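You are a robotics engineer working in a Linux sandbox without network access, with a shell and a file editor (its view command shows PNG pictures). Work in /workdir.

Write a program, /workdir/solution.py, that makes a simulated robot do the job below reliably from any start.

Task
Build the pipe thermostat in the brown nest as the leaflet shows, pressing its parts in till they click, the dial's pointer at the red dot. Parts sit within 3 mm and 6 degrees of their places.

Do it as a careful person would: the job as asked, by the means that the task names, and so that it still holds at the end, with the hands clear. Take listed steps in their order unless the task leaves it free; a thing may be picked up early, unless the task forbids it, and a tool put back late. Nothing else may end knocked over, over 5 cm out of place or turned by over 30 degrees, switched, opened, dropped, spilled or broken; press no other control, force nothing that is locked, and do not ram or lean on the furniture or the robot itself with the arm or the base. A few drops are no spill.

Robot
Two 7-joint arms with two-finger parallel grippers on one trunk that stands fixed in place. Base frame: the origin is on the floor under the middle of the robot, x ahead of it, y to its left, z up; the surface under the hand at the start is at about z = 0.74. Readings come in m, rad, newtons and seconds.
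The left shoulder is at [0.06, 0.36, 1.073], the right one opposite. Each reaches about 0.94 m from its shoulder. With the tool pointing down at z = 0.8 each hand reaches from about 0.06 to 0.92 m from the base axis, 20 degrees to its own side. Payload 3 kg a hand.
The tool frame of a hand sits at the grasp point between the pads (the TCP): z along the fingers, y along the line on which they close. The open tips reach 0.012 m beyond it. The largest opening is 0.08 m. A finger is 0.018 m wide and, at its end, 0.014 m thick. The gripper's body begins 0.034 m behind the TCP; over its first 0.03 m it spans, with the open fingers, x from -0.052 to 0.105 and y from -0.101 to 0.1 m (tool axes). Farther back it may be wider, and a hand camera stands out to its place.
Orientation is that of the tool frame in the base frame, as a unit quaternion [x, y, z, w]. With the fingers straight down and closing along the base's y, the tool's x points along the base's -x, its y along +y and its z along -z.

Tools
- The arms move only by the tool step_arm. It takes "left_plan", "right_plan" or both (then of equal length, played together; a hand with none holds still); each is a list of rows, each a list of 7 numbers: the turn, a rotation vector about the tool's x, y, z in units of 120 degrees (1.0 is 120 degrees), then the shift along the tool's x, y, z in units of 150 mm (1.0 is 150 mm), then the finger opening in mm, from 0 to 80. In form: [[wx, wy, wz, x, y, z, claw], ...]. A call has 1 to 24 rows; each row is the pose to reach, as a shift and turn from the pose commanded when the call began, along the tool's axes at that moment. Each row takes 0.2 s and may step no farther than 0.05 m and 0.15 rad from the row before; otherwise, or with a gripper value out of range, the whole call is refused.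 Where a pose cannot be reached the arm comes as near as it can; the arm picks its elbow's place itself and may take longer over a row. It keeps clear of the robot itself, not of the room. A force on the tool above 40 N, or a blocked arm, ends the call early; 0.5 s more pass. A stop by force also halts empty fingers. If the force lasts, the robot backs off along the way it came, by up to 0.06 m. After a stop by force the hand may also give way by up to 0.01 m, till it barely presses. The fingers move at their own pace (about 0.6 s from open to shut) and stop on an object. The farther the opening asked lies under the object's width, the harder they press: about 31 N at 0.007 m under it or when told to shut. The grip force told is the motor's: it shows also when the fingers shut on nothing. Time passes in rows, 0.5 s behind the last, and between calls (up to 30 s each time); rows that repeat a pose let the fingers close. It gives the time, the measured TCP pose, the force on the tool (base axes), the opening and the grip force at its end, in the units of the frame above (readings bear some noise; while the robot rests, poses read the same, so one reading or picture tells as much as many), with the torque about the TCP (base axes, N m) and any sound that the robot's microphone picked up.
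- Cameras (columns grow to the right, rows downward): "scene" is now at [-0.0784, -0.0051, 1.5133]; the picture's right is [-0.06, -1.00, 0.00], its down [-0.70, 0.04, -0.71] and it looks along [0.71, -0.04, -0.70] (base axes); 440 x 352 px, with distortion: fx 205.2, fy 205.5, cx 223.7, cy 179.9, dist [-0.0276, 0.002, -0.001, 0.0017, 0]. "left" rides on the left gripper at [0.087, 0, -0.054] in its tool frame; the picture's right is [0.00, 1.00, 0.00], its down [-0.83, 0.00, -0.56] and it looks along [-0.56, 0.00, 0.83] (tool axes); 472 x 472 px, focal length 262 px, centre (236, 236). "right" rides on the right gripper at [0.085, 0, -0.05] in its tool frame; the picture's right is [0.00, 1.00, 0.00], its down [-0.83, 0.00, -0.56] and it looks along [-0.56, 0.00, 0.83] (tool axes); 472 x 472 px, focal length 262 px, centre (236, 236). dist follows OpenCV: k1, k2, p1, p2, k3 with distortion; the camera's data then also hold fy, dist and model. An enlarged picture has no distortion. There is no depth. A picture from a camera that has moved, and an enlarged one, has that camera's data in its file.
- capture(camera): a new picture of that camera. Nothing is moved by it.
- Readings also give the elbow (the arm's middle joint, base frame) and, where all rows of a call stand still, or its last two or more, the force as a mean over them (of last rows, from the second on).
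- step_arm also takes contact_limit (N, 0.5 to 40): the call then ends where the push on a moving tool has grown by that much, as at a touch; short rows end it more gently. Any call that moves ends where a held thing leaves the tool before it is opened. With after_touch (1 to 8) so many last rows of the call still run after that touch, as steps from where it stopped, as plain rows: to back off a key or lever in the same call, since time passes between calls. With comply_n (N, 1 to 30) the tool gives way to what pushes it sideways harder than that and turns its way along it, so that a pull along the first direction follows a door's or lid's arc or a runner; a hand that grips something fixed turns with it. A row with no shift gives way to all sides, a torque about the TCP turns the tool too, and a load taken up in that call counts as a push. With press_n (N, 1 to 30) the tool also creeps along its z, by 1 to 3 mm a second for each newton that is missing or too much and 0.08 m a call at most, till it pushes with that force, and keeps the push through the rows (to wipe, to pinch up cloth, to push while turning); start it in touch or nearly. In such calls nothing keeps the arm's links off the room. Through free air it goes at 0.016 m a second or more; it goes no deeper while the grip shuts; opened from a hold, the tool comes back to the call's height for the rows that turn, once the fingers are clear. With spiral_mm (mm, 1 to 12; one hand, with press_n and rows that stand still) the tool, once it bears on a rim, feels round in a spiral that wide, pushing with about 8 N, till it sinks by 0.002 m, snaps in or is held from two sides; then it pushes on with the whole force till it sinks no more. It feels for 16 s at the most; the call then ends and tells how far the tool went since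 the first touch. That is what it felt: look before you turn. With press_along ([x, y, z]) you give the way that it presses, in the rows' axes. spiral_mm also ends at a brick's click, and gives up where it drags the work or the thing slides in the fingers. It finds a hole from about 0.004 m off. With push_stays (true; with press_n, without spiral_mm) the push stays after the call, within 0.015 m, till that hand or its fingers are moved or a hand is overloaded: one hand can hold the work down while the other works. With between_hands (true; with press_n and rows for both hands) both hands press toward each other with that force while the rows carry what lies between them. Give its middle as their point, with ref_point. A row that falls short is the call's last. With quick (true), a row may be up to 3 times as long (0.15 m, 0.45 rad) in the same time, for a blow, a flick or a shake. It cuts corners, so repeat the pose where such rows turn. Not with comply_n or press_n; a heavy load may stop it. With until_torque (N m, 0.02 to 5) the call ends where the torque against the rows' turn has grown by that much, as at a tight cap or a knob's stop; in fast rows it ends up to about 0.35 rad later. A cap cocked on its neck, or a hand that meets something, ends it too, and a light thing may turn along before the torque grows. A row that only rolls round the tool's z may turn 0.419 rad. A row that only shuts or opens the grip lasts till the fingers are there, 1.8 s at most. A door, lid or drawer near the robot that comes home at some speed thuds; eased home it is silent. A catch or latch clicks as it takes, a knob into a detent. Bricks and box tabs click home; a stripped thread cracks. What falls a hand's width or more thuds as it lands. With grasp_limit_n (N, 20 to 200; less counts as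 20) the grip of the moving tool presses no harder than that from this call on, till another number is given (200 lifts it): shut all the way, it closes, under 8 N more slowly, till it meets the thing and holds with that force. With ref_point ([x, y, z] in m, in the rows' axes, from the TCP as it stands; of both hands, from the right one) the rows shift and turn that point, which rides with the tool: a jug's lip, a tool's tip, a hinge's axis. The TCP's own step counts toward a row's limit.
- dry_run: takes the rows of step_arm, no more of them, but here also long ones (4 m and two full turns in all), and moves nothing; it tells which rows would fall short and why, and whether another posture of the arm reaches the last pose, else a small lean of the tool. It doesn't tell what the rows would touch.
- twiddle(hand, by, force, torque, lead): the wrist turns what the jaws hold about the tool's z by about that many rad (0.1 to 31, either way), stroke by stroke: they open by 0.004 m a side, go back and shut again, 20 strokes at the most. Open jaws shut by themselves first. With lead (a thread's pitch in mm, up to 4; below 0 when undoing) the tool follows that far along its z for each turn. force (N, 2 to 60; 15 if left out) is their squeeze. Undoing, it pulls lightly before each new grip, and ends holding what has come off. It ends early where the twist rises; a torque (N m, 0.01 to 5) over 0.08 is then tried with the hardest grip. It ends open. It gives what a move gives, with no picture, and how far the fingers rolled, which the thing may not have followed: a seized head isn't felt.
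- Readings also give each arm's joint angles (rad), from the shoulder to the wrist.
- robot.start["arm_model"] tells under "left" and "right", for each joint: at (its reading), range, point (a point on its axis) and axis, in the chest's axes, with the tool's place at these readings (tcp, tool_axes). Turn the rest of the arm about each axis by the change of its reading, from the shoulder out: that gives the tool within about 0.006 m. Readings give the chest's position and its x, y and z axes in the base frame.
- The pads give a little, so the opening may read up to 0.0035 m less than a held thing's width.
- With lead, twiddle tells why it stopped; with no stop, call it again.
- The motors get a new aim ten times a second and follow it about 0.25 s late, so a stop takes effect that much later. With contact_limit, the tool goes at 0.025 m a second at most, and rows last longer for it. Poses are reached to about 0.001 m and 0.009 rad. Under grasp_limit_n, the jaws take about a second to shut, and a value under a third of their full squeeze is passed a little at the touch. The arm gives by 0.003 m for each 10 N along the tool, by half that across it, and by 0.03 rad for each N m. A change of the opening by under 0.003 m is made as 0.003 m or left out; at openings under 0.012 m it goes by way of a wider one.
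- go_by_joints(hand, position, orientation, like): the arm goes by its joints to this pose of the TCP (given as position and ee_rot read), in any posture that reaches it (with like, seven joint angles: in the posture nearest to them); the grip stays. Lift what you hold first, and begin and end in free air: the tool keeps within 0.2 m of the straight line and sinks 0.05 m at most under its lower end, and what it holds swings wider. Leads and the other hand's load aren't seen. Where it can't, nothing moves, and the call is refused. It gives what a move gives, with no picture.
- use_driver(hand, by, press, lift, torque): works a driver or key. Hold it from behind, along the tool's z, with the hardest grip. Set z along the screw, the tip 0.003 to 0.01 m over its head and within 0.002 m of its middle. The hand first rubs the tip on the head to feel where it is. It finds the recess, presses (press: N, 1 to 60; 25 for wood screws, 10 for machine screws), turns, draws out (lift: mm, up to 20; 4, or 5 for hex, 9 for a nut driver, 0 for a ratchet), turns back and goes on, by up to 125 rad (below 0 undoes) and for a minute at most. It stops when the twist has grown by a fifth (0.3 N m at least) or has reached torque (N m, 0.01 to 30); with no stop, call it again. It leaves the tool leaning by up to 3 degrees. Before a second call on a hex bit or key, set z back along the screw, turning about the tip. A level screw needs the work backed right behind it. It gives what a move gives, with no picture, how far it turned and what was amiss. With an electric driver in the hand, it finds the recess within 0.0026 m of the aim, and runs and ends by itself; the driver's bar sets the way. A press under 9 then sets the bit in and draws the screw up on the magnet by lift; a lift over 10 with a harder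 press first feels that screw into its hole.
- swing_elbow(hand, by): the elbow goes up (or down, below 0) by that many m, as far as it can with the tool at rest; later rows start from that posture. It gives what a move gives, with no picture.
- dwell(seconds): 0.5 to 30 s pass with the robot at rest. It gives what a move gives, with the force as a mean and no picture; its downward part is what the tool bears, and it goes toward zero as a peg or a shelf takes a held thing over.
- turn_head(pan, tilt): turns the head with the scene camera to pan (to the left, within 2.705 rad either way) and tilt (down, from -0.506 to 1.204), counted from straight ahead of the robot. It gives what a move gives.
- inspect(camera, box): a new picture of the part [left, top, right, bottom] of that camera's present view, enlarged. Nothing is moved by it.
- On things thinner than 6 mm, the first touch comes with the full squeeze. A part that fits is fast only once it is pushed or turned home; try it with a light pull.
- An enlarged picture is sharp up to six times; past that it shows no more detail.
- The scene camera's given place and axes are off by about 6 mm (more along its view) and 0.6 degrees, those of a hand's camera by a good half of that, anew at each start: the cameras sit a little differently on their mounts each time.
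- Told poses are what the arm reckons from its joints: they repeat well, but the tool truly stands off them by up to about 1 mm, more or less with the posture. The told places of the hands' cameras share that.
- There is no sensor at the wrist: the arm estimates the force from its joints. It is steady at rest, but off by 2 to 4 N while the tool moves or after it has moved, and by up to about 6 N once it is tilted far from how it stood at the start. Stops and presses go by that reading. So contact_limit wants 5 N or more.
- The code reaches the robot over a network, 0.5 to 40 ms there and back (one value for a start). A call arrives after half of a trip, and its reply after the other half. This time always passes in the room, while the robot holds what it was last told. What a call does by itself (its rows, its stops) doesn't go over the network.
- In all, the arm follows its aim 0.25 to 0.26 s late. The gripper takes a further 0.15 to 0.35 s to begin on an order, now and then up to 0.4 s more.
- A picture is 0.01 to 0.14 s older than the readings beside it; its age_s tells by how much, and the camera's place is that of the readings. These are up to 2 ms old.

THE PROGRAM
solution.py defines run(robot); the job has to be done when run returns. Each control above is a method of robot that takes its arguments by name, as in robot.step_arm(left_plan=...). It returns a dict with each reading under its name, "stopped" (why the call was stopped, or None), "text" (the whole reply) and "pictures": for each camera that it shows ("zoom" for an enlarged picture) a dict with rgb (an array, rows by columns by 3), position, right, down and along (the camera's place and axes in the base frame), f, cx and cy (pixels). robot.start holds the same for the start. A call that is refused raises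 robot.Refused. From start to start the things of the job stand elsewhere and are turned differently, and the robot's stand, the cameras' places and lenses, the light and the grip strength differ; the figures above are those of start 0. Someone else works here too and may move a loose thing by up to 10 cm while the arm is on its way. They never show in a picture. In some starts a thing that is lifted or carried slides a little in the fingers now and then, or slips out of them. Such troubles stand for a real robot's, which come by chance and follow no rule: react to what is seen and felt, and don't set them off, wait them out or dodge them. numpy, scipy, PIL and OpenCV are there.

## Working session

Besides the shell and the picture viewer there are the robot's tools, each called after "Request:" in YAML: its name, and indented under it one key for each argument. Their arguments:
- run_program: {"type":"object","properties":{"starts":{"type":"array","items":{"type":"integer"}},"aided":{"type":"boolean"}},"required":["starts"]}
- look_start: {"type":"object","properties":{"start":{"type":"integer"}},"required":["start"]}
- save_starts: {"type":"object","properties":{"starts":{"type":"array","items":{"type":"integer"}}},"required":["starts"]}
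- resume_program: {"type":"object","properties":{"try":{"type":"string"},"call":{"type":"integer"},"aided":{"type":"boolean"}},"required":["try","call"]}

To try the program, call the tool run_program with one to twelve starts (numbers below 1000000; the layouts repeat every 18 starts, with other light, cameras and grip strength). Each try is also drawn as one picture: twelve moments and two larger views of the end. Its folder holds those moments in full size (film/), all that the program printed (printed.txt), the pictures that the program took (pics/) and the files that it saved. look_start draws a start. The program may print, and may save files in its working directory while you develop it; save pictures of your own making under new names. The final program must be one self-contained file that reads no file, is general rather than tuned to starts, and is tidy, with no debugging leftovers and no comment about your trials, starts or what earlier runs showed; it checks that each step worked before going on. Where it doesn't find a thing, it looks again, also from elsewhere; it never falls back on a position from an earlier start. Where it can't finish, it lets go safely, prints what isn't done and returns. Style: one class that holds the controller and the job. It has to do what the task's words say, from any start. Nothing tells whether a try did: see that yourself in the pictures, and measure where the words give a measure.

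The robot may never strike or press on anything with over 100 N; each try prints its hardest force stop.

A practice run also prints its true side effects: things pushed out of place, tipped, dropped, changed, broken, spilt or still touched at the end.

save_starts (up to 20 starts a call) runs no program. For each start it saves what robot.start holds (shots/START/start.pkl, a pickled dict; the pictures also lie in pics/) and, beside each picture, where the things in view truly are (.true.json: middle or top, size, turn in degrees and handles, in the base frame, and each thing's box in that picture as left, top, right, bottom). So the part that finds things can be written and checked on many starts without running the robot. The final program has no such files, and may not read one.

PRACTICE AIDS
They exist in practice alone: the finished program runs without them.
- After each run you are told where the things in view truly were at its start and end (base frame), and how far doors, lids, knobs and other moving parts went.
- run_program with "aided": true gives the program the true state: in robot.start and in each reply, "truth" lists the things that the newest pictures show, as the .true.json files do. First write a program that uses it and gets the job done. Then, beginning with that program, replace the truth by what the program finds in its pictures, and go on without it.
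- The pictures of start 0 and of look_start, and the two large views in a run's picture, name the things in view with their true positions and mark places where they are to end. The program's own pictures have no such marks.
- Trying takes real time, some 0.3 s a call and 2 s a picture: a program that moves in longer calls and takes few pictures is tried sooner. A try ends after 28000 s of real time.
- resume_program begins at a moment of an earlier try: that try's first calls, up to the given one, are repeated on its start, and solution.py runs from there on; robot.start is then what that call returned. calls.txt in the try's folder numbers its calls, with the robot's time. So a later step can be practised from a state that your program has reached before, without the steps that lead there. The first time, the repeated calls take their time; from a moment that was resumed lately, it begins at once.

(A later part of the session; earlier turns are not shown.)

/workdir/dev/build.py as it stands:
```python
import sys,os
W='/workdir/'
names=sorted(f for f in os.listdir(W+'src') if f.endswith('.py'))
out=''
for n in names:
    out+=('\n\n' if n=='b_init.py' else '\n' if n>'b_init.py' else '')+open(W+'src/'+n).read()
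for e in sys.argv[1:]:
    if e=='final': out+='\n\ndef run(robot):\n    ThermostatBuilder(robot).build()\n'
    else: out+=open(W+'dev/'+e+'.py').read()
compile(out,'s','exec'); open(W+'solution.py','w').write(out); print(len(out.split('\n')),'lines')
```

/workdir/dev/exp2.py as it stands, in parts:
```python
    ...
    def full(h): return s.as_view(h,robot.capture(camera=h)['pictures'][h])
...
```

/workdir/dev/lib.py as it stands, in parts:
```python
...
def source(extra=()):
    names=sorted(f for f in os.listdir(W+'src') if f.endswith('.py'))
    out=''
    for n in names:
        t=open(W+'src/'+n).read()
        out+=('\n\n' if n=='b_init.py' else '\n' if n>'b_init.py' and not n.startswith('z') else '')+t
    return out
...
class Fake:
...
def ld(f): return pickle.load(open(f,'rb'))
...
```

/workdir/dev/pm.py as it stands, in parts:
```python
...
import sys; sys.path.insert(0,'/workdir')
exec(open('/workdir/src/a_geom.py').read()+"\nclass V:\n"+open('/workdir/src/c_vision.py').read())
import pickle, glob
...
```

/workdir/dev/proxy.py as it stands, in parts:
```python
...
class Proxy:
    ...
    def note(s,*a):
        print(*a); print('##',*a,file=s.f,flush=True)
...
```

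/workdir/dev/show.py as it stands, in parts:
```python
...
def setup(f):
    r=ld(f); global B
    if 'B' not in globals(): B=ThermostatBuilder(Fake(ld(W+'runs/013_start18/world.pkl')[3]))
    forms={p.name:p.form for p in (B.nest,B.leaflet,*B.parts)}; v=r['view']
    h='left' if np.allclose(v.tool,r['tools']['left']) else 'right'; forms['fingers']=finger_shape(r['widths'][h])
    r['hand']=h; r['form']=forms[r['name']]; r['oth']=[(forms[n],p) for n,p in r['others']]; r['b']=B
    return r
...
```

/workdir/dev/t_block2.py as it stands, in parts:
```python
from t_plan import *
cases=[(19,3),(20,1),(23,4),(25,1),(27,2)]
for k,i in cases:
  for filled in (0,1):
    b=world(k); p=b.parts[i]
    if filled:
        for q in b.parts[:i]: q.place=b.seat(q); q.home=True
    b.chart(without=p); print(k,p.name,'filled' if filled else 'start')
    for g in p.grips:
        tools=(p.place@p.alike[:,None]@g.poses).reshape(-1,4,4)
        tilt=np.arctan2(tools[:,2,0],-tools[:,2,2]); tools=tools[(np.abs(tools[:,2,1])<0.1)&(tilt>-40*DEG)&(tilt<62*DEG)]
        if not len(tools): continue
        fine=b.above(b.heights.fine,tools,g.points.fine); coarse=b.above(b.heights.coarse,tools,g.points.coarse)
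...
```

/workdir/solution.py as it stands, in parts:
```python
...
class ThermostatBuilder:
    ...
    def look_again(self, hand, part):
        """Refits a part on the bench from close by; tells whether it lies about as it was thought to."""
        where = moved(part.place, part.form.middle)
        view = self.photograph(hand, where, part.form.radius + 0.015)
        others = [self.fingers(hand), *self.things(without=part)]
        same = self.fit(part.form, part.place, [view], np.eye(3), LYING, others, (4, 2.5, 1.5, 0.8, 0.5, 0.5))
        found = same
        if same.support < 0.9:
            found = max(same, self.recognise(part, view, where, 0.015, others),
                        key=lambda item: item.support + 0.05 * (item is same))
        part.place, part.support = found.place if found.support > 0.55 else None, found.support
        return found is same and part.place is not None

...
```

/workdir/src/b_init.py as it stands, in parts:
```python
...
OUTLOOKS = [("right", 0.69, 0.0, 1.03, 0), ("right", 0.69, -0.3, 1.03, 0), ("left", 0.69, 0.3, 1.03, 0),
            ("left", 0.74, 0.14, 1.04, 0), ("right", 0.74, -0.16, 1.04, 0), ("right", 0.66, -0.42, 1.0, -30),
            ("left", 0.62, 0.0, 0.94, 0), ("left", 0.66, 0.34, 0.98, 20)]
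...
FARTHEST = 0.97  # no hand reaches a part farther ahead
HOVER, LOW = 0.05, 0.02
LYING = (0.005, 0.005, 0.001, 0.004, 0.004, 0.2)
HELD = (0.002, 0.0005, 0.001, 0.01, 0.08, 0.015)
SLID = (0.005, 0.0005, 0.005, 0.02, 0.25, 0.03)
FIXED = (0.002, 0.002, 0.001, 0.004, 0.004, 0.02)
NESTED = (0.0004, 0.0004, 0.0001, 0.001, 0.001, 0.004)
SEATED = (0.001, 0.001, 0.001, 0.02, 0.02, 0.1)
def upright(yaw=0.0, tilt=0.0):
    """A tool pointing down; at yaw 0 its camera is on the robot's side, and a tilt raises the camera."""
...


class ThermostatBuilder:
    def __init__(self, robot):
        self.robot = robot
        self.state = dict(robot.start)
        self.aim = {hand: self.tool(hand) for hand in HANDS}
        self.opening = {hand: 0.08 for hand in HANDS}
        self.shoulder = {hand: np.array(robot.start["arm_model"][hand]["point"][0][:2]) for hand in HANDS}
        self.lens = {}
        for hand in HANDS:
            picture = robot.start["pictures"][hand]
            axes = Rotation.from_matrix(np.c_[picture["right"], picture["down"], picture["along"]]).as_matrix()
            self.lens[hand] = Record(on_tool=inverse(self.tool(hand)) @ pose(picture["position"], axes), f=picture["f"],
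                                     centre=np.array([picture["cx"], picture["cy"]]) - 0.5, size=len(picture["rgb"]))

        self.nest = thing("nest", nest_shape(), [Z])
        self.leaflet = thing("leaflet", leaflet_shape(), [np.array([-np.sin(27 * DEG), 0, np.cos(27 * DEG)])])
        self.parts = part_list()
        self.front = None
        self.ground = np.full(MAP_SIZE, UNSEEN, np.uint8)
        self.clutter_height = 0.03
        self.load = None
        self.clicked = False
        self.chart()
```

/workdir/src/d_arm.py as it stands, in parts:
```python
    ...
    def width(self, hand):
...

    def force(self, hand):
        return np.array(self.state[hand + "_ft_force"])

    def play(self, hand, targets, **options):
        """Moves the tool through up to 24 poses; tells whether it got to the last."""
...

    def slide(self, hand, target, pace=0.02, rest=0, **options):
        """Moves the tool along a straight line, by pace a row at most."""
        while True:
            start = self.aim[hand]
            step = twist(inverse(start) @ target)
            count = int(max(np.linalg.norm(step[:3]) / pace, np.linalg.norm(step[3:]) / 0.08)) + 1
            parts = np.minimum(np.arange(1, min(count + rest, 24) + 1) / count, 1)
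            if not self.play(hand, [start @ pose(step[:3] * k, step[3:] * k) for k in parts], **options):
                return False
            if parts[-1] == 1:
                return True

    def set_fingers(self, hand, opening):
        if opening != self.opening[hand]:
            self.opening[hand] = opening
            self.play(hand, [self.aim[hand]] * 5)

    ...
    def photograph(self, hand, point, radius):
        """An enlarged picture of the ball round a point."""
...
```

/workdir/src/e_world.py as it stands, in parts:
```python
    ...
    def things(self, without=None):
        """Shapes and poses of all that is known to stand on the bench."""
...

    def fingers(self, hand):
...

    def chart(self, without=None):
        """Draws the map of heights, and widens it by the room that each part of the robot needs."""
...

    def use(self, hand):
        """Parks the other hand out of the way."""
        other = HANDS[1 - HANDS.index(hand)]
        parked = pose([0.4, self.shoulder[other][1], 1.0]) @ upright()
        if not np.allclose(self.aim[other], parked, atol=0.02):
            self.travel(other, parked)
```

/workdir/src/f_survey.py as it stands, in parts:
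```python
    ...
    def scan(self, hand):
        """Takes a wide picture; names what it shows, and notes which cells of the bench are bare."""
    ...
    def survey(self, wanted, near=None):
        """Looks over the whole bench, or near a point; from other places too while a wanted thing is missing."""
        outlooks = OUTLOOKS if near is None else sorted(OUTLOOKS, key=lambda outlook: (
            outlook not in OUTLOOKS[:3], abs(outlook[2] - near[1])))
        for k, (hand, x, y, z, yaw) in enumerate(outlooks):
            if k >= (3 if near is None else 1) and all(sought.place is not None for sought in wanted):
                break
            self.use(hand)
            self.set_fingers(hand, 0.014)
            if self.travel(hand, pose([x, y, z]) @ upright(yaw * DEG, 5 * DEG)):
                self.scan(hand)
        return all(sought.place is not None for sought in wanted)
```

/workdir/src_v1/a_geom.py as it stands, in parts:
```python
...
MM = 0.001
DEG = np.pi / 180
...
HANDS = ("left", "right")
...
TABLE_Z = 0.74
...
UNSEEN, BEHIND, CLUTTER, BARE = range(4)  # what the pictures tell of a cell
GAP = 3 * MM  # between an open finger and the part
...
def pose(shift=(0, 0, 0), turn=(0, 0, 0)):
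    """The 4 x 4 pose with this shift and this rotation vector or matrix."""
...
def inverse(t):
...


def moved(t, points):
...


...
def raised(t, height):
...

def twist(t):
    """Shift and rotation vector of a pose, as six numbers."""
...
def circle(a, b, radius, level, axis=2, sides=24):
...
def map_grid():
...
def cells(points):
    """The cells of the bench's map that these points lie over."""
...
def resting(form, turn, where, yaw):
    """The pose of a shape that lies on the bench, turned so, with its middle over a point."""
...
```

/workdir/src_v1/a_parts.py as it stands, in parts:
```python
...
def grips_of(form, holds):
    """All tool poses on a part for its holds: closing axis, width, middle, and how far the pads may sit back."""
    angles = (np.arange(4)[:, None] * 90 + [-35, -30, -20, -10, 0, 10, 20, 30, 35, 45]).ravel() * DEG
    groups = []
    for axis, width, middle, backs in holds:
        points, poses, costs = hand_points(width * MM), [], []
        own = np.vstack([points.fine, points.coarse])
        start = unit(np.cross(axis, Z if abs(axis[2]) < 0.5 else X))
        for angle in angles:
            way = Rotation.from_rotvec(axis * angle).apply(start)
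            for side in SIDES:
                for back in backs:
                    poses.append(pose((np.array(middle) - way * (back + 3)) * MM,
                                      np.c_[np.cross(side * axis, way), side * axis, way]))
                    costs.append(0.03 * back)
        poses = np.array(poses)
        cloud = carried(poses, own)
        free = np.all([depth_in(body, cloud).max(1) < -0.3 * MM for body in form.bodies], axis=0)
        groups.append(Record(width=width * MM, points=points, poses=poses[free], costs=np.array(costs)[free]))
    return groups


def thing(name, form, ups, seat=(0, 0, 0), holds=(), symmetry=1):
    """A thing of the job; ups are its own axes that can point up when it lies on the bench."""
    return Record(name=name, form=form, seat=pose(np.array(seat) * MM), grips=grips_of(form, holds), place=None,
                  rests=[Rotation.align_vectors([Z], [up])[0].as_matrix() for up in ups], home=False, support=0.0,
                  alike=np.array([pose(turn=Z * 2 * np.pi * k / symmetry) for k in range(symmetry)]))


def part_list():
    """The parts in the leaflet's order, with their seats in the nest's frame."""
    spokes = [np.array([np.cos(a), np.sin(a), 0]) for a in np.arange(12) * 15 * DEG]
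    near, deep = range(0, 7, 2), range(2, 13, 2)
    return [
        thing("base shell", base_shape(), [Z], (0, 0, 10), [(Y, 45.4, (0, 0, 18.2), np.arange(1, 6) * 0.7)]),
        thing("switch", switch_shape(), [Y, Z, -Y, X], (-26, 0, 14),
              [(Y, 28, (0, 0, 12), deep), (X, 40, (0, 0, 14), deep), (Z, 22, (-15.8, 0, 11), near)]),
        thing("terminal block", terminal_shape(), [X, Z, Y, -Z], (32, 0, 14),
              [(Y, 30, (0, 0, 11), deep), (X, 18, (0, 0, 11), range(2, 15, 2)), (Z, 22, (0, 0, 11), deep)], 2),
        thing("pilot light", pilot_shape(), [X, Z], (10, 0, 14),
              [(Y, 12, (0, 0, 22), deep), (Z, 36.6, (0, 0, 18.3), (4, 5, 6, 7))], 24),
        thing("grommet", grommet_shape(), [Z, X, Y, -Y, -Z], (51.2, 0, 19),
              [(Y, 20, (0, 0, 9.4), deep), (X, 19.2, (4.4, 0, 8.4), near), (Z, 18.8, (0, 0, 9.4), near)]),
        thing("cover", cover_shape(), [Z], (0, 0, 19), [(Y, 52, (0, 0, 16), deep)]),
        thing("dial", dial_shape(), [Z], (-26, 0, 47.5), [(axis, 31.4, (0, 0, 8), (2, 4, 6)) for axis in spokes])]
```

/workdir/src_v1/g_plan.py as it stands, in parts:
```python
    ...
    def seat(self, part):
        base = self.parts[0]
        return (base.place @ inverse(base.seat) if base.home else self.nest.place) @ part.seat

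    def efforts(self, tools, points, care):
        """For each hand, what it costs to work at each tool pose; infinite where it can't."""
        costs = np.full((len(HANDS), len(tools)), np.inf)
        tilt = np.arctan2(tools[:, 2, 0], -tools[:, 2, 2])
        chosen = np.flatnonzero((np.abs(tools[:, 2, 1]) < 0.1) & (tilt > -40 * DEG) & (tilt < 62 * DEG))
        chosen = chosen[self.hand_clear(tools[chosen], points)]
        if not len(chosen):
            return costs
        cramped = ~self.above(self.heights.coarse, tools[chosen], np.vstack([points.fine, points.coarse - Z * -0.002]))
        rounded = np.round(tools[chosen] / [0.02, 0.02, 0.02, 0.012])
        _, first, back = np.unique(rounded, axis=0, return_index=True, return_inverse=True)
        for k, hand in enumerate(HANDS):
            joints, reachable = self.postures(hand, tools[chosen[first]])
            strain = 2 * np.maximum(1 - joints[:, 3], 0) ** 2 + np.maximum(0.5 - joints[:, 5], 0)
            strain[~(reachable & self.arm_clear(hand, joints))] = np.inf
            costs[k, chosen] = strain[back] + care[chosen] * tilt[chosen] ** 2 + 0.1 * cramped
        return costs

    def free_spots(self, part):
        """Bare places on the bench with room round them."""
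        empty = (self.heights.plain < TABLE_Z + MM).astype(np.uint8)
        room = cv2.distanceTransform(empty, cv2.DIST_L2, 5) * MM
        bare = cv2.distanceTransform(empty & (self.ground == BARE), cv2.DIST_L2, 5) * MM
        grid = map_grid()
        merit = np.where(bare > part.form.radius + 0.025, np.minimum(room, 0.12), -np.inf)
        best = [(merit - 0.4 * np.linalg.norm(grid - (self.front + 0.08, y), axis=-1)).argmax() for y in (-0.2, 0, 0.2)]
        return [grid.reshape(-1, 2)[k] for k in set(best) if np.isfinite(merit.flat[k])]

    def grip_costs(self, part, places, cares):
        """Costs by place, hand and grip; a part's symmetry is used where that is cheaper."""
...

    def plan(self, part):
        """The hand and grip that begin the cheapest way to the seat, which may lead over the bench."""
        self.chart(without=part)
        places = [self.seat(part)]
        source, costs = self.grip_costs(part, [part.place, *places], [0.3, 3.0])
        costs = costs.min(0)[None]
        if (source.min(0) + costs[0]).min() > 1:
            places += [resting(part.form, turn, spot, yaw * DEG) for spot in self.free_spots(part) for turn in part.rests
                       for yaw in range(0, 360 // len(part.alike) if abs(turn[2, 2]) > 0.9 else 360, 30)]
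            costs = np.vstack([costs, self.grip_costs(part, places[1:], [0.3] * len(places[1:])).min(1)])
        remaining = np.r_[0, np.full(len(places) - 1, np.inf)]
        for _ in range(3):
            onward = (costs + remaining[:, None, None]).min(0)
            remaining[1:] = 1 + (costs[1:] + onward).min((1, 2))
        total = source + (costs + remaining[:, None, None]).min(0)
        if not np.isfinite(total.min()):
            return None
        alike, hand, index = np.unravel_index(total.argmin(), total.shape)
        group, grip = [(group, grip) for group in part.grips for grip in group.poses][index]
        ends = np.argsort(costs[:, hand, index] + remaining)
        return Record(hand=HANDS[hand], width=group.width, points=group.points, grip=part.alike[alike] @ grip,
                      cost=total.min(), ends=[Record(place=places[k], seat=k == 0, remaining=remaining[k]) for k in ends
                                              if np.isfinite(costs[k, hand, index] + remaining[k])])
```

```bash
cd /workdir && python - <<'EOF'
import re
def sub(f,a,b):
    t=open('src/'+f).read(); assert t.count(a)==1,(f,a,t.count(a)); open('src/'+f,'w').write(t.replace(a,b))
sub('a_parts.py','''(X, 40, (0, 0, 14), deep), (Z, 22, (-15.8, 0, 11), near)]),''','''(X, 40, (0, 0, 14), deep), (X, 44, (2, 0, 6), near),
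               (Z, 22, (-15.8, 0, 11), near)]),''')
sub('a_parts.py','''home=False, support=0.0,
''','''home=False, support=0.0,
                  near=None,
''')
sub('a_parts.py','[-35, -30, -20, -10, 0, 10, 20, 30, 35, 45]','[-35, -30, -25, -20, -10, 0, 10, 20, 25, 30, 35, 45]')
sub('b_init.py','''        self.front = None
''','''        self.frame = None  # the pose of what is being built; it has a little play in the nest
        self.front = None
''')
sub('d_arm.py','''    def set_fingers(''','''    def lower(self, hand, target, pace=0.004, limit=8):
        """Feels its way down to a pose, trying a touch twice; gives the height at which the tool ends."""
        if not self.slide(hand, target, pace, contact_limit=limit) and (self.load is None or self.holding()):
            self.slide(hand, target, pace, contact_limit=limit)
        return self.tool(hand)[2, 3] - target[2, 3]

    def lift(self, hand):
        return self.slide(hand, raised(self.aim[hand], HOVER), 0.008)

    def push(self, hand, force, rows, **options):
        """Presses straight down with a force."""
        self.play(hand, [self.aim[hand]] * rows, press_n=force, press_along=(-self.aim[hand][2, :3]).tolist(), **options)

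    def set_fingers(''')
sub('d_arm.py','''    def force(self, hand):
        return np.array(self.state[hand + "_ft_force"])
''','''    def holding(self):
        """Whether the pads are as far apart as the picked part is wide."""
        return self.load is not None and abs(self.width(self.load.hand) - self.load.move.width) < 3 * MM
''')
sub('d_arm.py','def slide(self, hand, target, pace=0.02, rest=0, **options):','def slide(self, hand, target, pace, **options):')
sub('d_arm.py','''            parts = np.minimum(np.arange(1, min(count + rest, 24) + 1) / count, 1)
''','''            parts = np.arange(1, min(count, 24) + 1) / count
''')
sub('g_plan.py','''        base = self.parts[0]
        return (base.place @ inverse(base.seat) if base.home else self.nest.place) @ part.seat
''','''        return (self.nest.place if self.frame is None else self.frame) @ part.seat
''')
t=open('src/g_plan.py').read()
t=t[:t.index('    def plan(self')]
t=t.replace('''    def free_spots(self, part):
        """Bare places on the bench with room round them."""''','''    def bench_places(self, part):
        """The poses in which a part can lie on a few bare spots with room round them."""''')
t=t.replace('''        return [grid.reshape(-1, 2)[k] for k in set(best) if np.isfinite(merit.flat[k])]
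''','''        return [resting(part.form, turn, grid.reshape(-1, 2)[k], yaw * DEG)
                for k in set(best) if np.isfinite(merit.flat[k]) for turn in part.rests
                for yaw in range(0, 360 // len(part.alike) if abs(turn[2, 2]) > 0.9 else 360, 30)]
''')
t=t.replace("points.coarse - Z * -0.002","points.coarse + Z * 0.002")
t+='''    def plan(self, part, direct=True):
        """The hand and grip that begin the cheapest way to the seat, which may (or must) lead over the bench."""
        self.chart(without=part)
        places = [self.seat(part)]
        source, costs = self.grip_costs(part, [part.place, *places], [0.3, 3.0])
        costs = costs.min(0)[None]
        if not np.isfinite(source).any():
            return None
        spare = self.bench_places(part) if not direct or (source.min(0) + costs[0]).min() > 1 else []
        if spare:
            places += spare
            costs = np.vstack([costs, self.grip_costs(part, spare, [0.3] * len(spare)).min(1)])
        remaining = np.r_[0, np.full(len(spare), np.inf)]
        for _ in range(3):
            onward = (costs + remaining[:, None, None]).min(0)
            remaining[1:] = 1 + (costs[1:] + onward).min((1, 2))
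        remaining[0] = 0 if direct else np.inf
        total = source + (costs + remaining[:, None, None]).min(0)
        if not np.isfinite(total.min()):
            return None
        alike, hand, index = np.unravel_index(total.argmin(), total.shape)
        group, grip = [(group, grip) for group in part.grips for grip in group.poses][index]
        return Record(hand=HANDS[hand], width=group.width, points=group.points, grip=part.alike[alike] @ grip,
                      ends=[Record(place=place, seat=k == 0, remaining=remaining[k])
                            for k, place in enumerate(places) if np.isfinite(costs[k, hand, index] + remaining[k])])

    def load_efforts(self, places, care):
        """What it costs to bring the held part to each place, given how it sits in the hand."""
        load = self.load
        astray = twist(load.pose @ load.move.grip)
        as_planned = np.linalg.norm(astray[:3]) < 1.5 * MM and np.linalg.norm(astray[3:]) < 2 * DEG
        tools = np.array(places) @ (load.move.grip if as_planned else inverse(load.pose))
        tools[:, 2, 3] += 0 if as_planned else 0.5 * MM
        return self.efforts(tools, load.move.points, np.array(care))[HANDS.index(load.hand)]

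    def destination(self):
        """Where the held part goes next: as planned, or else to any free place on the bench."""
        part = self.load.part
        self.chart()
        spare = [Record(place=place, seat=False, remaining=1 - place[2, 2]) for place in self.bench_places(part)]
        for ends in (self.load.move.ends, spare):
            ends = [Record(place=end.place @ turn, seat=end.seat, remaining=end.remaining)
                    for end in ends for turn in part.alike]
            if ends:
                costs = self.load_efforts([end.place for end in ends], [3.0 if end.seat else 0.3 for end in ends])
                if np.isfinite(costs).any():
                    return ends[np.argmin(costs + [end.remaining for end in ends])]
        return None

    def hemmed_in(self, part):
        """Whether no hand could take a part from where it lies, once the parts before it are built in."""
        if part.place is None or np.linalg.norm(part.place[:2, 3] - self.nest.place[:2, 3]) > 0.2:
            return False
        count = [other is part for other in self.parts].index(True)
        places = [other.place for other in self.parts]
        for other in self.parts[:count]:
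            other.place = self.seat(other)
        self.chart(without=part)
        for other, place in zip(self.parts, places):
            other.place = place
        return not np.isfinite(self.grip_costs(part, [part.place], [0.3])).any()
'''
open('src/g_plan.py','w').write(t)
EOF
cat > src/h_job.py <<'EOF'
    # ------------------------------------------------------------------------ close looks

    def look_again(self, hand, part):
        """Refits a part on the bench from close by; tells whether it lies about as it was thought to."""
        where = moved(part.place, part.form.middle)
        view = self.photograph(hand, where, part.form.radius + 0.015)
        others = [self.fingers(hand), *self.things(without=part)]
        same = self.fit(part.form, part.place, [view], np.eye(3), LYING, others, (4, 2.5, 1.5, 0.8, 0.5, 0.5))
        found = same
        if same.support < 0.8:
            found = max(same, self.recognise(part, view, where, 0.015, others),
                        key=lambda item: item.support + 0.05 * (item is same))
        astray = twist(inverse(part.place) @ found.place)
        part.place, part.support = found.place if found.support > 0.55 else None, found.support
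        return part.place is not None and np.linalg.norm(astray[:3]) < 6 * MM and np.linalg.norm(astray[3:]) < 6 * DEG

    def refit_load(self):
        """Finds how the held part sits between the pads, where it may have slid; tells whether it showed."""
        if not self.holding():
            return False
        load = self.load
        form, tool = load.part.form, self.tool(load.hand)
        view = self.photograph(load.hand, moved(tool @ load.pose, form.middle), form.radius + 0.01)
        others = [self.fingers(load.hand), *self.things()]
        found = first = self.fit(form, tool @ load.pose, [view], tool[:3, :3], HELD, others)
        if first.support < 0.85:
            slides = [pose([x * MM, 0, z * MM], Y * turn * DEG) for x in (-4, 0, 4) for z in (-1, 4) for turn in (-12, 0, 12)]
            fits = [self.fit(form, tool @ slide @ load.pose, [view], tool[:3, :3], SLID, others,
                             (4, 2.5, 1.5, 0.8, 0.5, 0.5), prior=tool @ load.pose) for slide in slides]
            found = max(first, *fits, key=lambda item: item.support + 0.06 * (item is first))
        if found.support > 0.45:
            load.pose = inverse(tool) @ found.place
        return found.support > 0.45

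    def refit_work(self, hand):
        """Finds the nest from close by, and the shell or cover that sits in it; tells whether the nest showed."""
        nest, base, cover = self.nest, self.parts[0], self.parts[-2]
        view = self.photograph(hand, moved(nest.place, [0, 0, 0.02]), 0.08)
        near = [self.fingers(hand)] + ([(self.load.part.form, self.tool(hand) @ self.load.pose)] if self.load else [])
        found = self.fit(nest.form, nest.place, [view], np.eye(3), FIXED, near + self.things(without=nest),
                         (4, 2.5, 1.5, 0.8, 0.5, 0.4))
        if found.support < 0.4:
            return False
        nest.place = found.place
        self.move_frame(nest.place)
        if base.home:
            shell = cover if cover.home else base
            found = self.fit(shell.form, shell.place, [view], np.eye(3), NESTED, near + self.things(without=shell),
                             (1.2, 0.8, 0.5, 0.4))
            self.move_frame(found.place @ inverse(shell.seat))
        return True

    def move_frame(self, frame):
        self.frame = frame
        for part in self.parts:
            if part.home:
                part.place = self.seat(part)

    def seated(self, hand, part):
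        """Looks at a part that was put in; tells whether it shows in its seat."""
        self.refit_work(hand)
        seat = self.seat(part)
        view = self.photograph(hand, moved(seat, part.form.middle), part.form.radius + 0.01)
        found = self.fit(part.form, seat, [view], np.eye(3), SEATED, [self.fingers(hand), *self.things(without=part)])
        astray = twist(inverse(seat) @ found.place)
        part.place = found.place if found.support > 0.35 else None
        return part.place is not None and np.linalg.norm(astray[:3]) < 2.5 * MM and np.linalg.norm(astray[3:]) < 4 * DEG

    # ----------------------------------------------------------------------------- handling

    def pick(self, part, move):
        """Takes a part up; tells whether the hand holds it."""
        hand = move.hand
        part.near = part.place[:3, 3]
        self.chart()
        self.use(hand)
        self.set_fingers(hand, move.width + 2 * GAP)
        if not self.travel(hand, raised(part.place @ move.grip, HOVER)) or not self.look_again(hand, part):
            return False
        target = part.place @ move.grip
        part.place = None
        if self.slide(hand, raised(target, 0.035), 0.005) and self.lower(hand, target) < 2 * MM:
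            self.load = Record(hand=hand, part=part, pose=inverse(move.grip), move=move)
            self.set_fingers(hand, 0)
            if not self.holding():
                self.load = None
                self.set_fingers(hand, move.width + 2 * GAP)
        self.lift(hand)
        return self.holding()

    def let_go(self):
        load, self.load = self.load, None
        self.set_fingers(load.hand, load.move.width + 2 * GAP)
        self.lift(load.hand)

    def put_down(self, place):
        """Sets the held part on the bench; tells whether it got there."""
        load, hand = self.load, self.load.hand
        if not (self.travel(hand, raised(place @ inverse(load.pose), HOVER)) and self.refit_load()
                and np.isfinite(self.load_efforts([place], [0])[0])):
            return False
        target = place @ inverse(load.pose)
        if self.lower(hand, raised(target, 0.008)) < 2 * MM and self.lower(hand, raised(target, -MM), 0.002, 6) < 4 * MM:
            if self.holding():
                load.part.place = place
                self.let_go()
                return True
        if self.holding():
            cv2.circle(self.ground, [int(k) for k in cells(place[:3, 3])[::-1]], 30, CLUTTER, -1)
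            self.lift(hand)
        return False

    def press_home(self, hand, part, target):
        """Feeds a part that hangs over its seat in and presses it; tells whether it went all the way."""
        def short():
            return self.tool(hand)[2, 3] - target[2, 3] > 3.2 * MM

        self.clicked = False
        self.slide(hand, raised(target, -2 * MM), 0.0015, contact_limit=6)
        if short() and self.holding():
            self.push(hand, 7, 8, comply_n=2)
        if short() and self.holding():
            self.push(hand, 10, 4, spiral_mm=3)
        if not self.holding():
            return False
        if not short():
            self.push(hand, 10 if part is self.parts[0] else 28, 12, comply_n=3)
        if not short() and not self.clicked and part is not self.parts[0]:
            self.push(hand, 30, 8, comply_n=3)
            self.play(hand, [raised(self.aim[hand], -k * MM) for k in (1, 2, 3, 3)])
        self.push(hand, 2, 10, comply_n=3)
        return not short()

    def insert(self, place):
        """Takes the held part to its seat; tells whether it was left there."""
        load, hand, part = self.load, self.load.hand, self.load.part
        turn = inverse(self.seat(part)) @ place
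        if not self.travel(hand, raised(place @ inverse(load.pose), HOVER)):
            return False
        for height in (LOW, ENTRY):
            place = self.seat(part) @ turn
            ready = self.refit_load() and self.refit_work(hand) and np.isfinite(self.load_efforts([place], [0])[0])
            target = self.seat(part) @ turn @ inverse(load.pose)
            if not ready or self.lower(hand, raised(target, height), 0.003) > 2 * MM:
                break
        else:
            if self.press_home(hand, part, target):
                part.place = self.seat(part)
                self.let_go()
                part.home = self.seated(hand, part) and (self.clicked or part is self.parts[0])
                self.move_frame(self.frame)
                return True
        self.lift(hand)
        return False

    def carry(self, part, move):
        """Picks a part and leaves it in its seat or on the bench, unless it gets away."""
        self.pick(part, move)
        for attempt in range(6):
            if not self.holding():
                break
            if attempt == 3:
                move.ends = []
            end = self.destination() if self.refit_load() or attempt else None
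            if end is not None:
                (self.insert if end.seat else self.put_down)(end.place)
        if self.holding():
            self.set_aside()
        elif self.load is not None:
            self.load = None
            part.near = self.tool(move.hand)[:3, 3]
            self.lift(move.hand)

    def set_aside(self):
        """Lowers a part that fits nowhere, as it hangs, till it or the hand touches the bench, and lets it go."""
        hand = self.load.hand
        above = pose([*self.load.part.near[:2], TABLE_Z + 0.09], self.aim[hand][:3, :3])
        self.travel(hand, above)
        self.lower(hand, raised(self.aim[hand], TABLE_Z - self.aim[hand][2, 3]), 0.003, 6)
        self.let_go()

    # ------------------------------------------------------------------------------ the job

    def shift(self, part):
        """Moves a part to a free place on the bench; tells whether there was a way to try."""
        move = self.plan(part, direct=False)
        if move is not None:
            self.carry(part, move)
        return move is not None

    def make_room(self, part):
        """Clears away the nearest loose neighbour of a part that no hand can get at, or else looks anew."""
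        neighbours = [(np.linalg.norm(other.place[:2, 3] - part.place[:2, 3]), k) for k, other in enumerate(self.parts)
                      if other is not part and other.place is not None and not other.home]
        if not any(distance < 0.15 and self.shift(self.parts[k]) for distance, k in sorted(neighbours)):
            self.clutter_height /= 2
            part.near, part.place = part.place[:3, 3], None

    def install(self, part):
        """Gets one part into its seat; tells whether it is there."""
        for other in self.parts:
            for _ in range(2):
                if not other.home and other is not part and self.hemmed_in(other):
                    self.shift(other)
        for _ in range(14):
            if part.place is None and not self.survey([part], part.near):
                return False
            move = self.plan(part)
            if move is None:
                self.make_room(part)
            else:
                self.carry(part, move)
            if part.home:
                return True
        return False

    def build(self):
        for hand in HANDS:
            for outlook in [None] + [outlook for outlook in OUTLOOKS if outlook[0] == hand]:
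                if (outlook is None or self.go_to(*outlook)) and self.calibrate(hand):
                    break
        self.survey([self.nest, self.leaflet, *self.parts])
        finished = self.nest.place is not None and all(self.install(part) for part in self.parts)
        self.chart()
        for hand in HANDS:
            self.park(hand)
        if finished:
            print("The thermostat is built.")
        else:
            print("Not done; not in place:", ", ".join(part.name for part in self.parts if not part.home))
EOF
python - <<'EOF'
def sub(f,a,b):
    t=open('/workdir/src/'+f).read(); assert t.count(a)==1,(f,a,t.count(a)); open('/workdir/src/'+f,'w').write(t.replace(a,b))
sub('b_init.py','HOVER, LOW = 0.05, 0.02','HOVER, LOW, ENTRY = 0.05, 0.021, 0.011')
sub('e_world.py','''    def use(self, hand):
        """Parks the other hand out of the way."""
        other = HANDS[1 - HANDS.index(hand)]
        parked = pose([0.4, self.shoulder[other][1], 1.0]) @ upright()
        if not np.allclose(self.aim[other], parked, atol=0.02):
            self.travel(other, parked)
''','''    def park(self, hand):
        parked = pose([0.4, self.shoulder[hand][1], 1.0]) @ upright()
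        if not np.allclose(self.aim[hand], parked, atol=0.02):
            self.travel(hand, parked)

    def use(self, hand):
        """Gets the other hand out of the way."""
        self.park(HANDS[1 - HANDS.index(hand)])

    def go_to(self, hand, x, y, z, yaw):
        """Takes a hand to a place from which its camera looks over the bench."""
        self.use(hand)
        return self.travel(hand, pose([x, y, z]) @ upright(yaw * DEG, 5 * DEG))
''')
sub('f_survey.py','''        for k, (hand, x, y, z, yaw) in enumerate(outlooks):''','''        for k, (hand, *spot) in enumerate(outlooks):''')
sub('f_survey.py','''            self.use(hand)
            self.set_fingers(hand, 0.014)
            if self.travel(hand, pose([x, y, z]) @ upright(yaw * DEG, 5 * DEG)):
                self.scan(hand)''','''            if self.go_to(hand, *spot):
                self.set_fingers(hand, 0.014)
                self.scan(hand)''')
EOF
cat > dev/exp4.py <<'EOF'
import traceback, copy
def six(t): return np.round(twist(t)*[1000,1000,1000,57.3,57.3,57.3],2).tolist()
class Dev(ThermostatBuilder):
    k=0; tag=''
    def nm(s,form):
        return next((p.name for p in (s.nest,s.leaflet,*s.parts) if p.form is form),'fingers')
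    def fit(s,form,place,views,axes,spread,others=(),reaches=(2.5, 1.5, 0.8, 0.5, 0.5),prior=None):
        r=ThermostatBuilder.fit(s,form,place,views,axes,spread,others,reaches,prior)
        if s.tag and spread is not SLID:
            f=pose(moved(place,form.middle),axes); name=f'fit{s.robot.n:03d}_{s.k}'; s.k+=1
            s.robot.note(name,s.tag,s.nm(form),'s%.2f n%d'%(r.support,r.seen),six(inverse(f)@r.place@inverse(place)@f))
            pickle.dump(dict(tag=s.tag,name=s.nm(form),place=place,view=views[0],axes=axes,spread=spread,others=[(s.nm(o),p) for o,p in others],widths={h:s.width(h) for h in HANDS},tools={h:s.tool(h) for h in HANDS},found=r),open(name+'.pkl','wb'))
        elif s.tag: s.slid.append(r.support)
        return r
    def refit_load(s):
        s.slid=[]; before=s.load.pose if s.load else None
        r=ThermostatBuilder.refit_load(s)
        if s.slid or not r: s.robot.note('slid?',r,'best %.2f'%max(s.slid,default=0),None if before is None else six(s.load.pose@inverse(before)))
        return r
    def recognise(s,sought,view,where,radius,others,enough=1.0):
        tag,s.tag=s.tag,''
        r=ThermostatBuilder.recognise(s,sought,view,where,radius,others,enough); s.tag=tag
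        s.robot.note('rec',sought.name,np.round(where,3),round(radius,3),'%.2f'%r.support); return r
    def calibrate(s,hand):
        r=ThermostatBuilder.calibrate(s,hand); s.robot.note('calibrate',hand,r,six(s.lens[hand].on_tool)); return r
    def plan(s,part,*a,**k):
        pickle.dump(dict(places=[p.place for p in (s.nest,s.leaflet,*s.parts)],home=[p.home for p in s.parts],ground=cv2.imencode('.png',s.ground)[1],front=s.front,start={k:v for k,v in s.robot.start.items() if k!='truth'},lens=s.lens,frame=s.frame,part=part.name),open(f'world{s.robot.n:03d}.pkl','wb'))
        m=ThermostatBuilder.plan(s,part,*a,**k)
        if m is None: s.robot.note('plan',part.name,'NONE',k); return m
        t=part.place@m.grip
        s.robot.note('plan',part.name,m.hand,'w%.0f tilt %.0f yaw %.0f'%(m.width*1000,np.degrees(np.arctan2(t[2,0],-t[2,2])),np.degrees(np.arctan2(-t[0,1],t[1,1]))),'seat' if m.ends[0].seat else 'bench',k); return m
    def travel(s,hand,target,*a,**k):
        r=ThermostatBuilder.travel(s,hand,target,*a,**k)
        if not r: s.robot.note('TRAVEL FAILED',hand,six(target))
        return r
    def survey(s,*a,**k):
        r=ThermostatBuilder.survey(s,*a,**k); s.robot.note('survey',r,[p.name for p in a[0] if p.place is None]); return r
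    def press_home(s,hand,part,target):
        r=ThermostatBuilder.press_home(s,hand,part,target)
        s.robot.note('pressed',part.name,r,'click' if s.clicked else 'NOCLICK','part in frame',six(inverse(s.seat(part))@s.tool(hand)@s.load.pose)); return r
    def destination(s):
        e=ThermostatBuilder.destination(s); s.robot.note('dest',None if e is None else 'seat' if e.seat else np.round(e.place[:3,3],3)); return e
def tagged(name):
    g=getattr(Dev,name)
    def f(s,*a,**k):
        tag,s.tag=s.tag,name
        try: return g(s,*a,**k)
        finally: s.tag=tag
    setattr(Dev,name,f)
for n in ('look_again','refit_load','refit_work','seated'): tagged(n)
def run(robot):
    robot=Proxy(robot); robot.note=lambda *a: print('##',*a,file=robot.f,flush=True); s=Dev(robot); t=time.time()
    try: s.build()
    except Exception: print(traceback.format_exc()[-900:])
    print('home',''.join(str(int(p.home)) for p in s.parts),'%.0fs'%(time.time()-t))
EOF
sed -i "s/h='left' if np.allclose(v.tool,r\['tools'\]\['left'\]) else 'right'/h=min(HANDS,key=lambda h:np.linalg.norm(r['tools'][h][:3,3]-v.pose[:3,3]))/" dev/show.py
cat > dev/t_plan.py <<'EOF'
from lib import *
def world(k):
    d=glob.glob(W+f'runs/01[34]_start{k}')[0]; w=ld(d+'/world.pkl'); b=ThermostatBuilder(Fake(w[3]))
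    for p,pl in zip((b.nest,b.leaflet,*b.parts),w[0]): p.place=pl
    b.ground,b.front=w[1],w[2]; b.state=w[5]
    thin=(b.ground==CLUTTER)&(map_grid()[...,1]>-0.42); b.ground[thin]=BARE
    if k==34:
        for i,n in ((2,'white terminal block'),(4,'black cable grommet')):
            p=b.parts[i]; t=w[4][n]; p.place=resting(p.form,p.rests[0],t['centre'],t['yaw']*DEG)
    return b
def saved(f):
    w=ld(f); b=ThermostatBuilder(Fake(w['start']))
    for p,pl in zip((b.nest,b.leaflet,*b.parts),w['places']): p.place=pl
    for p,h in zip(b.parts,w['home']): p.home=h
    b.ground=cv2.imdecode(w['ground'],0); b.front=w['front']; b.lens=w['lens']; b.frame=w['frame']; b.chart()
    return b,next(p for p in b.parts if p.name==w['part'])
def desc(t): return '%d/%d'%(np.degrees(np.arctan2(t[2,0],-t[2,2])).round(),np.degrees(np.arctan2(-t[0,1],t[1,1])).round())
class Sim(ThermostatBuilder):
    def carry(s,p,m):
        s.load=Record(hand=m.hand,part=p,pose=inverse(m.grip),move=m); src=p.place@m.grip; p.place=None
        e=s.destination(); s.load=None
        s.line+=' [%s %s w%.0f %s>%s %s]'%(p.name[:3],m.hand[0],m.width*1000,desc(src),desc(e.place@m.grip),'SEAT' if e.seat else '')
        p.place=e.place; p.home=e.seat
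    def survey(s,*a): s.line+=' STUCK '+a[0][0].name; return False
if __name__=='__main__':
  for k in map(int,sys.argv[1:]):
    b=world(k); b.__class__=Sim; b.line=f'{k}:'; t0=time.time()
    ok=all(b.install(p) for p in b.parts)
    print(b.line,ok,'%.0fs'%(time.time()-t0),flush=True)
EOF
cd dev; (python t_plan.py 19 20 23 > /tmp/p1.txt 2>&1 &  python t_plan.py 25 27 34 > /tmp/p2.txt 2>&1; wait); cat /tmp/p1.txt /tmp/p2.txt
```

```text
19: [pil l w37 35/-160>5/120 ] [bas l w45 0/-80>0/90 SEAT] [swi l w40 -35/18>55/90 ] [swi l w40 0/-90>0/-180 SEAT] [ter l w22 0/96>0/-30 ] [ter l w30 -35/-120>55/30 ] [ter l w18 0/-60>0/0 SEAT] [pil r w12 -30/-150>60/120 ] [pil l w12 0/-30>0/90 SEAT] [gro r w20 -10/100>-10/90 SEAT] [cov l w52 0/1>0/90 SEAT] [dia r w31 -20/177>-20/30 SEAT] True 51s
20: [bas l w45 0/17>0/90 SEAT] [swi l w44 45/-152>45/90 ] [swi l w40 55/-90>-35/-150 ] [swi l w40 0/30>0/0 SEAT] [ter r w30 -35/-19>55/90 ] [ter l w18 0/180>0/180 SEAT] [pil l w12 -30/-95>60/45 ] [pil l w12 0/-135>0/90 SEAT] [gro r w20 -10/98>-10/90 SEAT] [cov l w52 20/143>20/-90 SEAT] [dia r w31 25/-131>25/165 SEAT] True 39s
23: [gro l w19 25/107>25/-120 ] [bas l w45 0/-142>0/90 SEAT] [swi l w22 0/177>0/150 ] [swi l w40 -35/-120>55/60 ] [swi l w40 0/60>0/0 SEAT] [ter l w30 -10/-79>-10/-180 ] [ter r w30 -35/0>55/-90 ] [ter l w18 0/0>0/0 SEAT] [pil r w37 -15/28>0/30 ] [pil l w12 -30/120>60/-165 ] [pil l w12 0/0>0/90 SEAT] [gro l w20 0/150>0/-90 SEAT] [cov l w52 10/-171>10/-90 SEAT] [dia l w31 20/128>20/165 SEAT] True 54s
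25: [bas l w45 -10/60>-10/-90 SEAT] [gro l w20 0/-29>0/-180 ] STUCK switch False 13s
27: [ter l w30 -25/-41>-25/30 ] [bas l w45 0/-23>0/90 SEAT] [swi l w44 20/-161>20/60 ] [swi l w40 -35/-120>55/-150 ] [swi l w40 0/-150>0/0 SEAT] [ter l w30 -35/-150>55/30 ] [ter l w18 0/-60>0/0 SEAT] [pil l w12 -30/-111>60/45 ] [pil l w12 0/-135>0/90 SEAT] [gro l w20 10/145>10/-90 SEAT] [cov l w52 10/-169>10/-90 SEAT] [dia l w31 10/126>10/-60 SEAT] True 35s
34: [bas l w45 0/-113>0/180 ] [bas l w45 -30/180>-30/-90 SEAT] [swi l w44 0/142>0/-150 ] [swi l w40 -35/-150>55/90 ] [swi l w40 10/-90>10/180 SEAT] [ter l w30 -35/-99>55/-150 ] [ter l w18 20/-60>20/180 SEAT] [pil l w12 -30/58>60/45 ] [pil l w12 10/45>10/150 SEAT] [gro l w20 0/40>0/-90 ] [gro r w20 -35/90>-35/90 SEAT] [cov r w52 0/-173>0/-90 ] [cov r w52 45/90>45/-150 ] [cov l w52 -30/-150>-30/-90 SEAT] [dia r w31 -25/28>-25/45 SEAT] True 43s
```

```bash
cd /workdir && sed -i 's/^cases=.*/cases=[(25,1)]/' dev/t_block2.py && cd dev && python t_block2.py && cd .. && python dev/build.py proxy exp4
```

```text
25 switch start
  w40 n33 fine 33 coarse 13 reach 0 arm 0 all 0
     clear ['-10/-159', '0/-159', '0/21', '10/21', '20/21', '25/21', '30/21', '35/21'] 
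     reach [] 
     arm []
  w44 n112 fine 0 coarse 66 reach 44 arm 36 all 0
     clear [] 
     reach ['-20/21', '-25/21', '-30/21', '-35/21', '20/-159', '25/-159', '30/-159', '35/-159', '45/-159', '55/-159', '60/-159'] 
     arm ['-20/21', '-25/21', '-30/21', '-35/21', '20/-159', '25/-159', '30/-159', '35/-159', '45/-159']
  w22 n59 fine 0 coarse 20 reach 0 arm 0 all 0
     clear [] 
     reach [] 
     arm []
25 switch filled
  w40 n33 fine 33 coarse 13 reach 0 arm 0 all 0
     clear ['-10/-159', '0/-159', '0/21', '10/21', '20/21', '25/21', '30/21', '35/21'] 
     reach [] 
     arm []
  w44 n112 fine 0 coarse 57 reach 44 arm 35 all 0
     clear [] 
     reach ['-20/21', '-25/21', '-30/21', '-35/21', '20/-159', '25/-159', '30/-159', '35/-159', '45/-159', '55/-159', '60/-159'] 
     arm ['-20/21', '-25/21', '-30/21', '-35/21', '20/-159', '25/-159', '30/-159', '35/-159', '45/-159']
  w22 n59 fine 0 coarse 20 reach 0 arm 0 all 0
     clear [] 
     reach [] 
     arm []
1362 lines
```

```bash
cd /workdir && python - <<'EOF'
def sub(f,a,b):
    t=open('/workdir/src/'+f).read(); assert t.count(a)==1,(f,a,t.count(a)); open('/workdir/src/'+f,'w').write(t.replace(a,b))
sub('a_parts.py','''(X, 40, (0, 0, 14), deep), (X, 44, (2, 0, 6), near),
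               (Z, 22, (-15.8, 0, 11), near)]),''','''(X, 40, (0, 0, 14), deep), (X, 44, (2, 0, 6), near, 0.2),
               (Z, 22, (-15.8, 0, 11), near, 0.2), (X, 40, (0, 0, 19.5), (4, 6), 0.8)]),''')
sub('a_parts.py','''closing axis, width, middle, and how far the pads may sit back."""''','''closing axis, width, middle, how far back the pads may sit, a cost."""''')
sub('a_parts.py','for axis, width, middle, backs in holds:','for axis, width, middle, backs, *extra in holds:')
sub('a_parts.py','costs.append(0.03 * back)','costs.append(0.03 * back + sum(extra))')
EOF
python dev/build.py proxy exp4; cd dev; python t_plan.py 25
```

```text
1362 lines
25: [bas l w45 -10/60>-10/-90 SEAT] [swi l w40 30/-159>30/90 ] [swi l w40 55/-90>-35/-150 ] [swi l w40 0/30>0/0 SEAT] [ter l w30 -35/-124>55/30 ] [ter r w18 0/120>0/180 SEAT] [pil r w12 -30/122>60/120 ] [pil r w12 0/-60>0/90 SEAT] [gro r w20 -10/-29>-10/90 SEAT] [cov r w52 0/-25>0/90 SEAT] [dia r w31 -10/109>-10/45 SEAT] True 36s
```

Request:
run_program:
  starts: [36,37,38,39]

```text
start 36: the program ran to its end; ended at 128 s after 86 calls; force stops 0; side effects: pt shell is still touched; picture: runs/019_start36/film.png
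truly, at the start (base frame, m): black base shell middle [0.733, 0.208, 0.748], turned -167.0 degrees; brown bimetal switch middle [0.844, 0.358, 0.754], turned -146.0 degrees; white terminal block middle [0.64, -0.034, 0.749], turned -127.0 degrees; orange pilot light middle [0.58, -0.018, 0.746], turned -158.0 degrees; black cable grommet middle [0.663, -0.148, 0.749], turned 65.0 degrees; cream cover middle [0.8, -0.394, 0.754], turned -23.0 degrees; black dial middle [0.737, -0.225, 0.747], turned 12.0 degrees
truly, at the end (base frame, m): black base shell middle [0.396, 0.36, 0.986], turned 180.0 degrees; brown bimetal switch middle [0.844, 0.358, 0.754], turned -146.0 degrees; white terminal block middle [0.64, -0.034, 0.749], turned -127.0 degrees; orange pilot light middle [0.58, -0.018, 0.746], turned -158.0 degrees; black cable grommet middle [0.663, -0.148, 0.749], turned 65.0 degrees; cream cover middle [0.8, -0.394, 0.754], turned -23.0 degrees; black dial middle [0.737, -0.225, 0.747], turned 12.0 degrees; yellow test lead middle [0.669, -0.57, 0.742]
Not done; not in place: base shell, switch, terminal block, pilot light, grommet, cover, dial
home 0000000 146s

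start 37: the program ran to its end; ended at 280 s after 182 calls; force stops 0; side effects: none; picture: runs/019_start37/film.png
truly, at the start (base frame, m): black base shell middle [0.667, 0.371, 0.748], turned 100.0 degrees; brown bimetal switch middle [0.81, 0.266, 0.754], turned -72.0 degrees; white terminal block middle [0.787, 0.338, 0.749], turned 10.0 degrees; orange pilot light middle [0.867, 0.048, 0.746], turned -70.0 degrees; black cable grommet middle [0.677, -0.32, 0.749], turned -80.0 degrees; cream cover middle [0.674, -0.07, 0.754], turned -179.0 degrees; black dial middle [0.76, -0.174, 0.747], turned 57.0 degrees; yellow test lead middle [0.669, -0.47, 0.742]; yellow sample thermostat middle [0.782, -0.448, 0.745], turned -90.0 degrees; yellow test plug middle [0.78, -0.492, 0.745], turned -90.0 degrees
truly, at the end (base frame, m): black base shell middle [0.77, 0.08, 0.758], turned -90.0 degrees; brown bimetal switch middle [0.77, 0.109, 0.775], turned -90.0 degrees; white terminal block middle [0.77, 0.053, 0.765], turned -90.0 degrees; orange pilot light middle [0.867, 0.048, 0.746], turned -70.0 degrees; black cable grommet middle [0.677, -0.32, 0.749], turned -80.0 degrees; cream cover middle [0.674, -0.07, 0.754], turned -179.0 degrees; black dial middle [0.76, -0.174, 0.747], turned 57.0 degrees; yellow test lead middle [0.669, -0.47, 0.742]; red test lead middle [0.673, -0.56, 0.742]
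Not done; not in place: pilot light, grommet, cover, dial
home 1110000 298s

start 38: the program ran to its end; ended at 117 s after 83 calls; force stops 0; side effects: pt shell is still touched; picture: runs/019_start38/film.png
truly, at the start (base frame, m): black base shell middle [0.777, 0.259, 0.748], turned -163.0 degrees; brown bimetal switch middle [0.879, 0.352, 0.754], turned 118.0 degrees; white terminal block middle [0.632, 0.16, 0.749], turned -31.0 degrees; orange pilot light middle [0.605, 0.068, 0.746], turned -95.0 degrees; black cable grommet middle [0.756, -0.064, 0.749], turned -82.0 degrees; cream cover middle [0.724, -0.167, 0.754], turned 143.0 degrees; black dial middle [0.862, -0.291, 0.747], turned -26.0 degrees; yellow test lead middle [0.669, -0.47, 0.742]; yellow sample thermostat middle [0.782, -0.448, 0.745], turned -90.0 degrees
truly, at the end (base frame, m): black base shell middle [0.394, 0.36, 0.989], turned -180.0 degrees; brown bimetal switch middle [0.879, 0.352, 0.754], turned 118.0 degrees; white terminal block middle [0.632, 0.16, 0.749], turned -31.0 degrees; orange pilot light middle [0.605, 0.068, 0.746], turned -95.0 degrees; black cable grommet middle [0.756, -0.064, 0.749], turned -82.0 degrees; cream cover middle [0.724, -0.167, 0.754], turned 143.0 degrees; black dial middle [0.862, -0.291, 0.747], turned -26.0 degrees; yellow test lead middle [0.669, -0.47, 0.742]; red test lead middle [0.673, -0.56, 0.742]
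Not done; not in place: base shell, switch, terminal block, pilot light, grommet, cover, dial
home 0000000 140s

start 39: the program ran to its end; ended at 130 s after 93 calls; force stops 0; side effects: pt shell is still touched; picture: runs/019_start39/film.png
truly, at the start (base frame, m): black base shell middle [0.789, 0.346, 0.748], turned 42.0 degrees; brown bimetal switch middle [0.617, 0.105, 0.754], turned 163.0 degrees; white terminal block middle [0.726, 0.254, 0.749], turned -180.0 degrees; orange pilot light middle [0.766, -0.242, 0.746], turned -157.0 degrees; black cable grommet middle [0.827, -0.164, 0.749], turned 136.0 degrees; cream cover middle [0.689, -0.166, 0.754], turned 23.0 degrees; black dial middle [0.823, -0.324, 0.747], turned -38.0 degrees; yellow test lead middle [0.669, -0.57, 0.742]; yellow sample thermostat middle [0.782, -0.548, 0.745], turned -90.0 degrees
truly, at the end (base frame, m): black base shell middle [0.396, 0.36, 0.986], turned -180.0 degrees; brown bimetal switch middle [0.617, 0.105, 0.754], turned 163.0 degrees; white terminal block middle [0.726, 0.254, 0.749], turned -180.0 degrees; orange pilot light middle [0.766, -0.242, 0.746], turned -157.0 degrees; black cable grommet middle [0.827, -0.164, 0.749], turned 136.0 degrees; cream cover middle [0.689, -0.166, 0.754], turned 23.0 degrees; black dial middle [0.823, -0.324, 0.747], turned -38.0 degrees; yellow test lead middle [0.669, -0.57, 0.742]
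Not done; not in place: base shell, switch, terminal block, pilot light, grommet, cover, dial
home 0000000 146s
```

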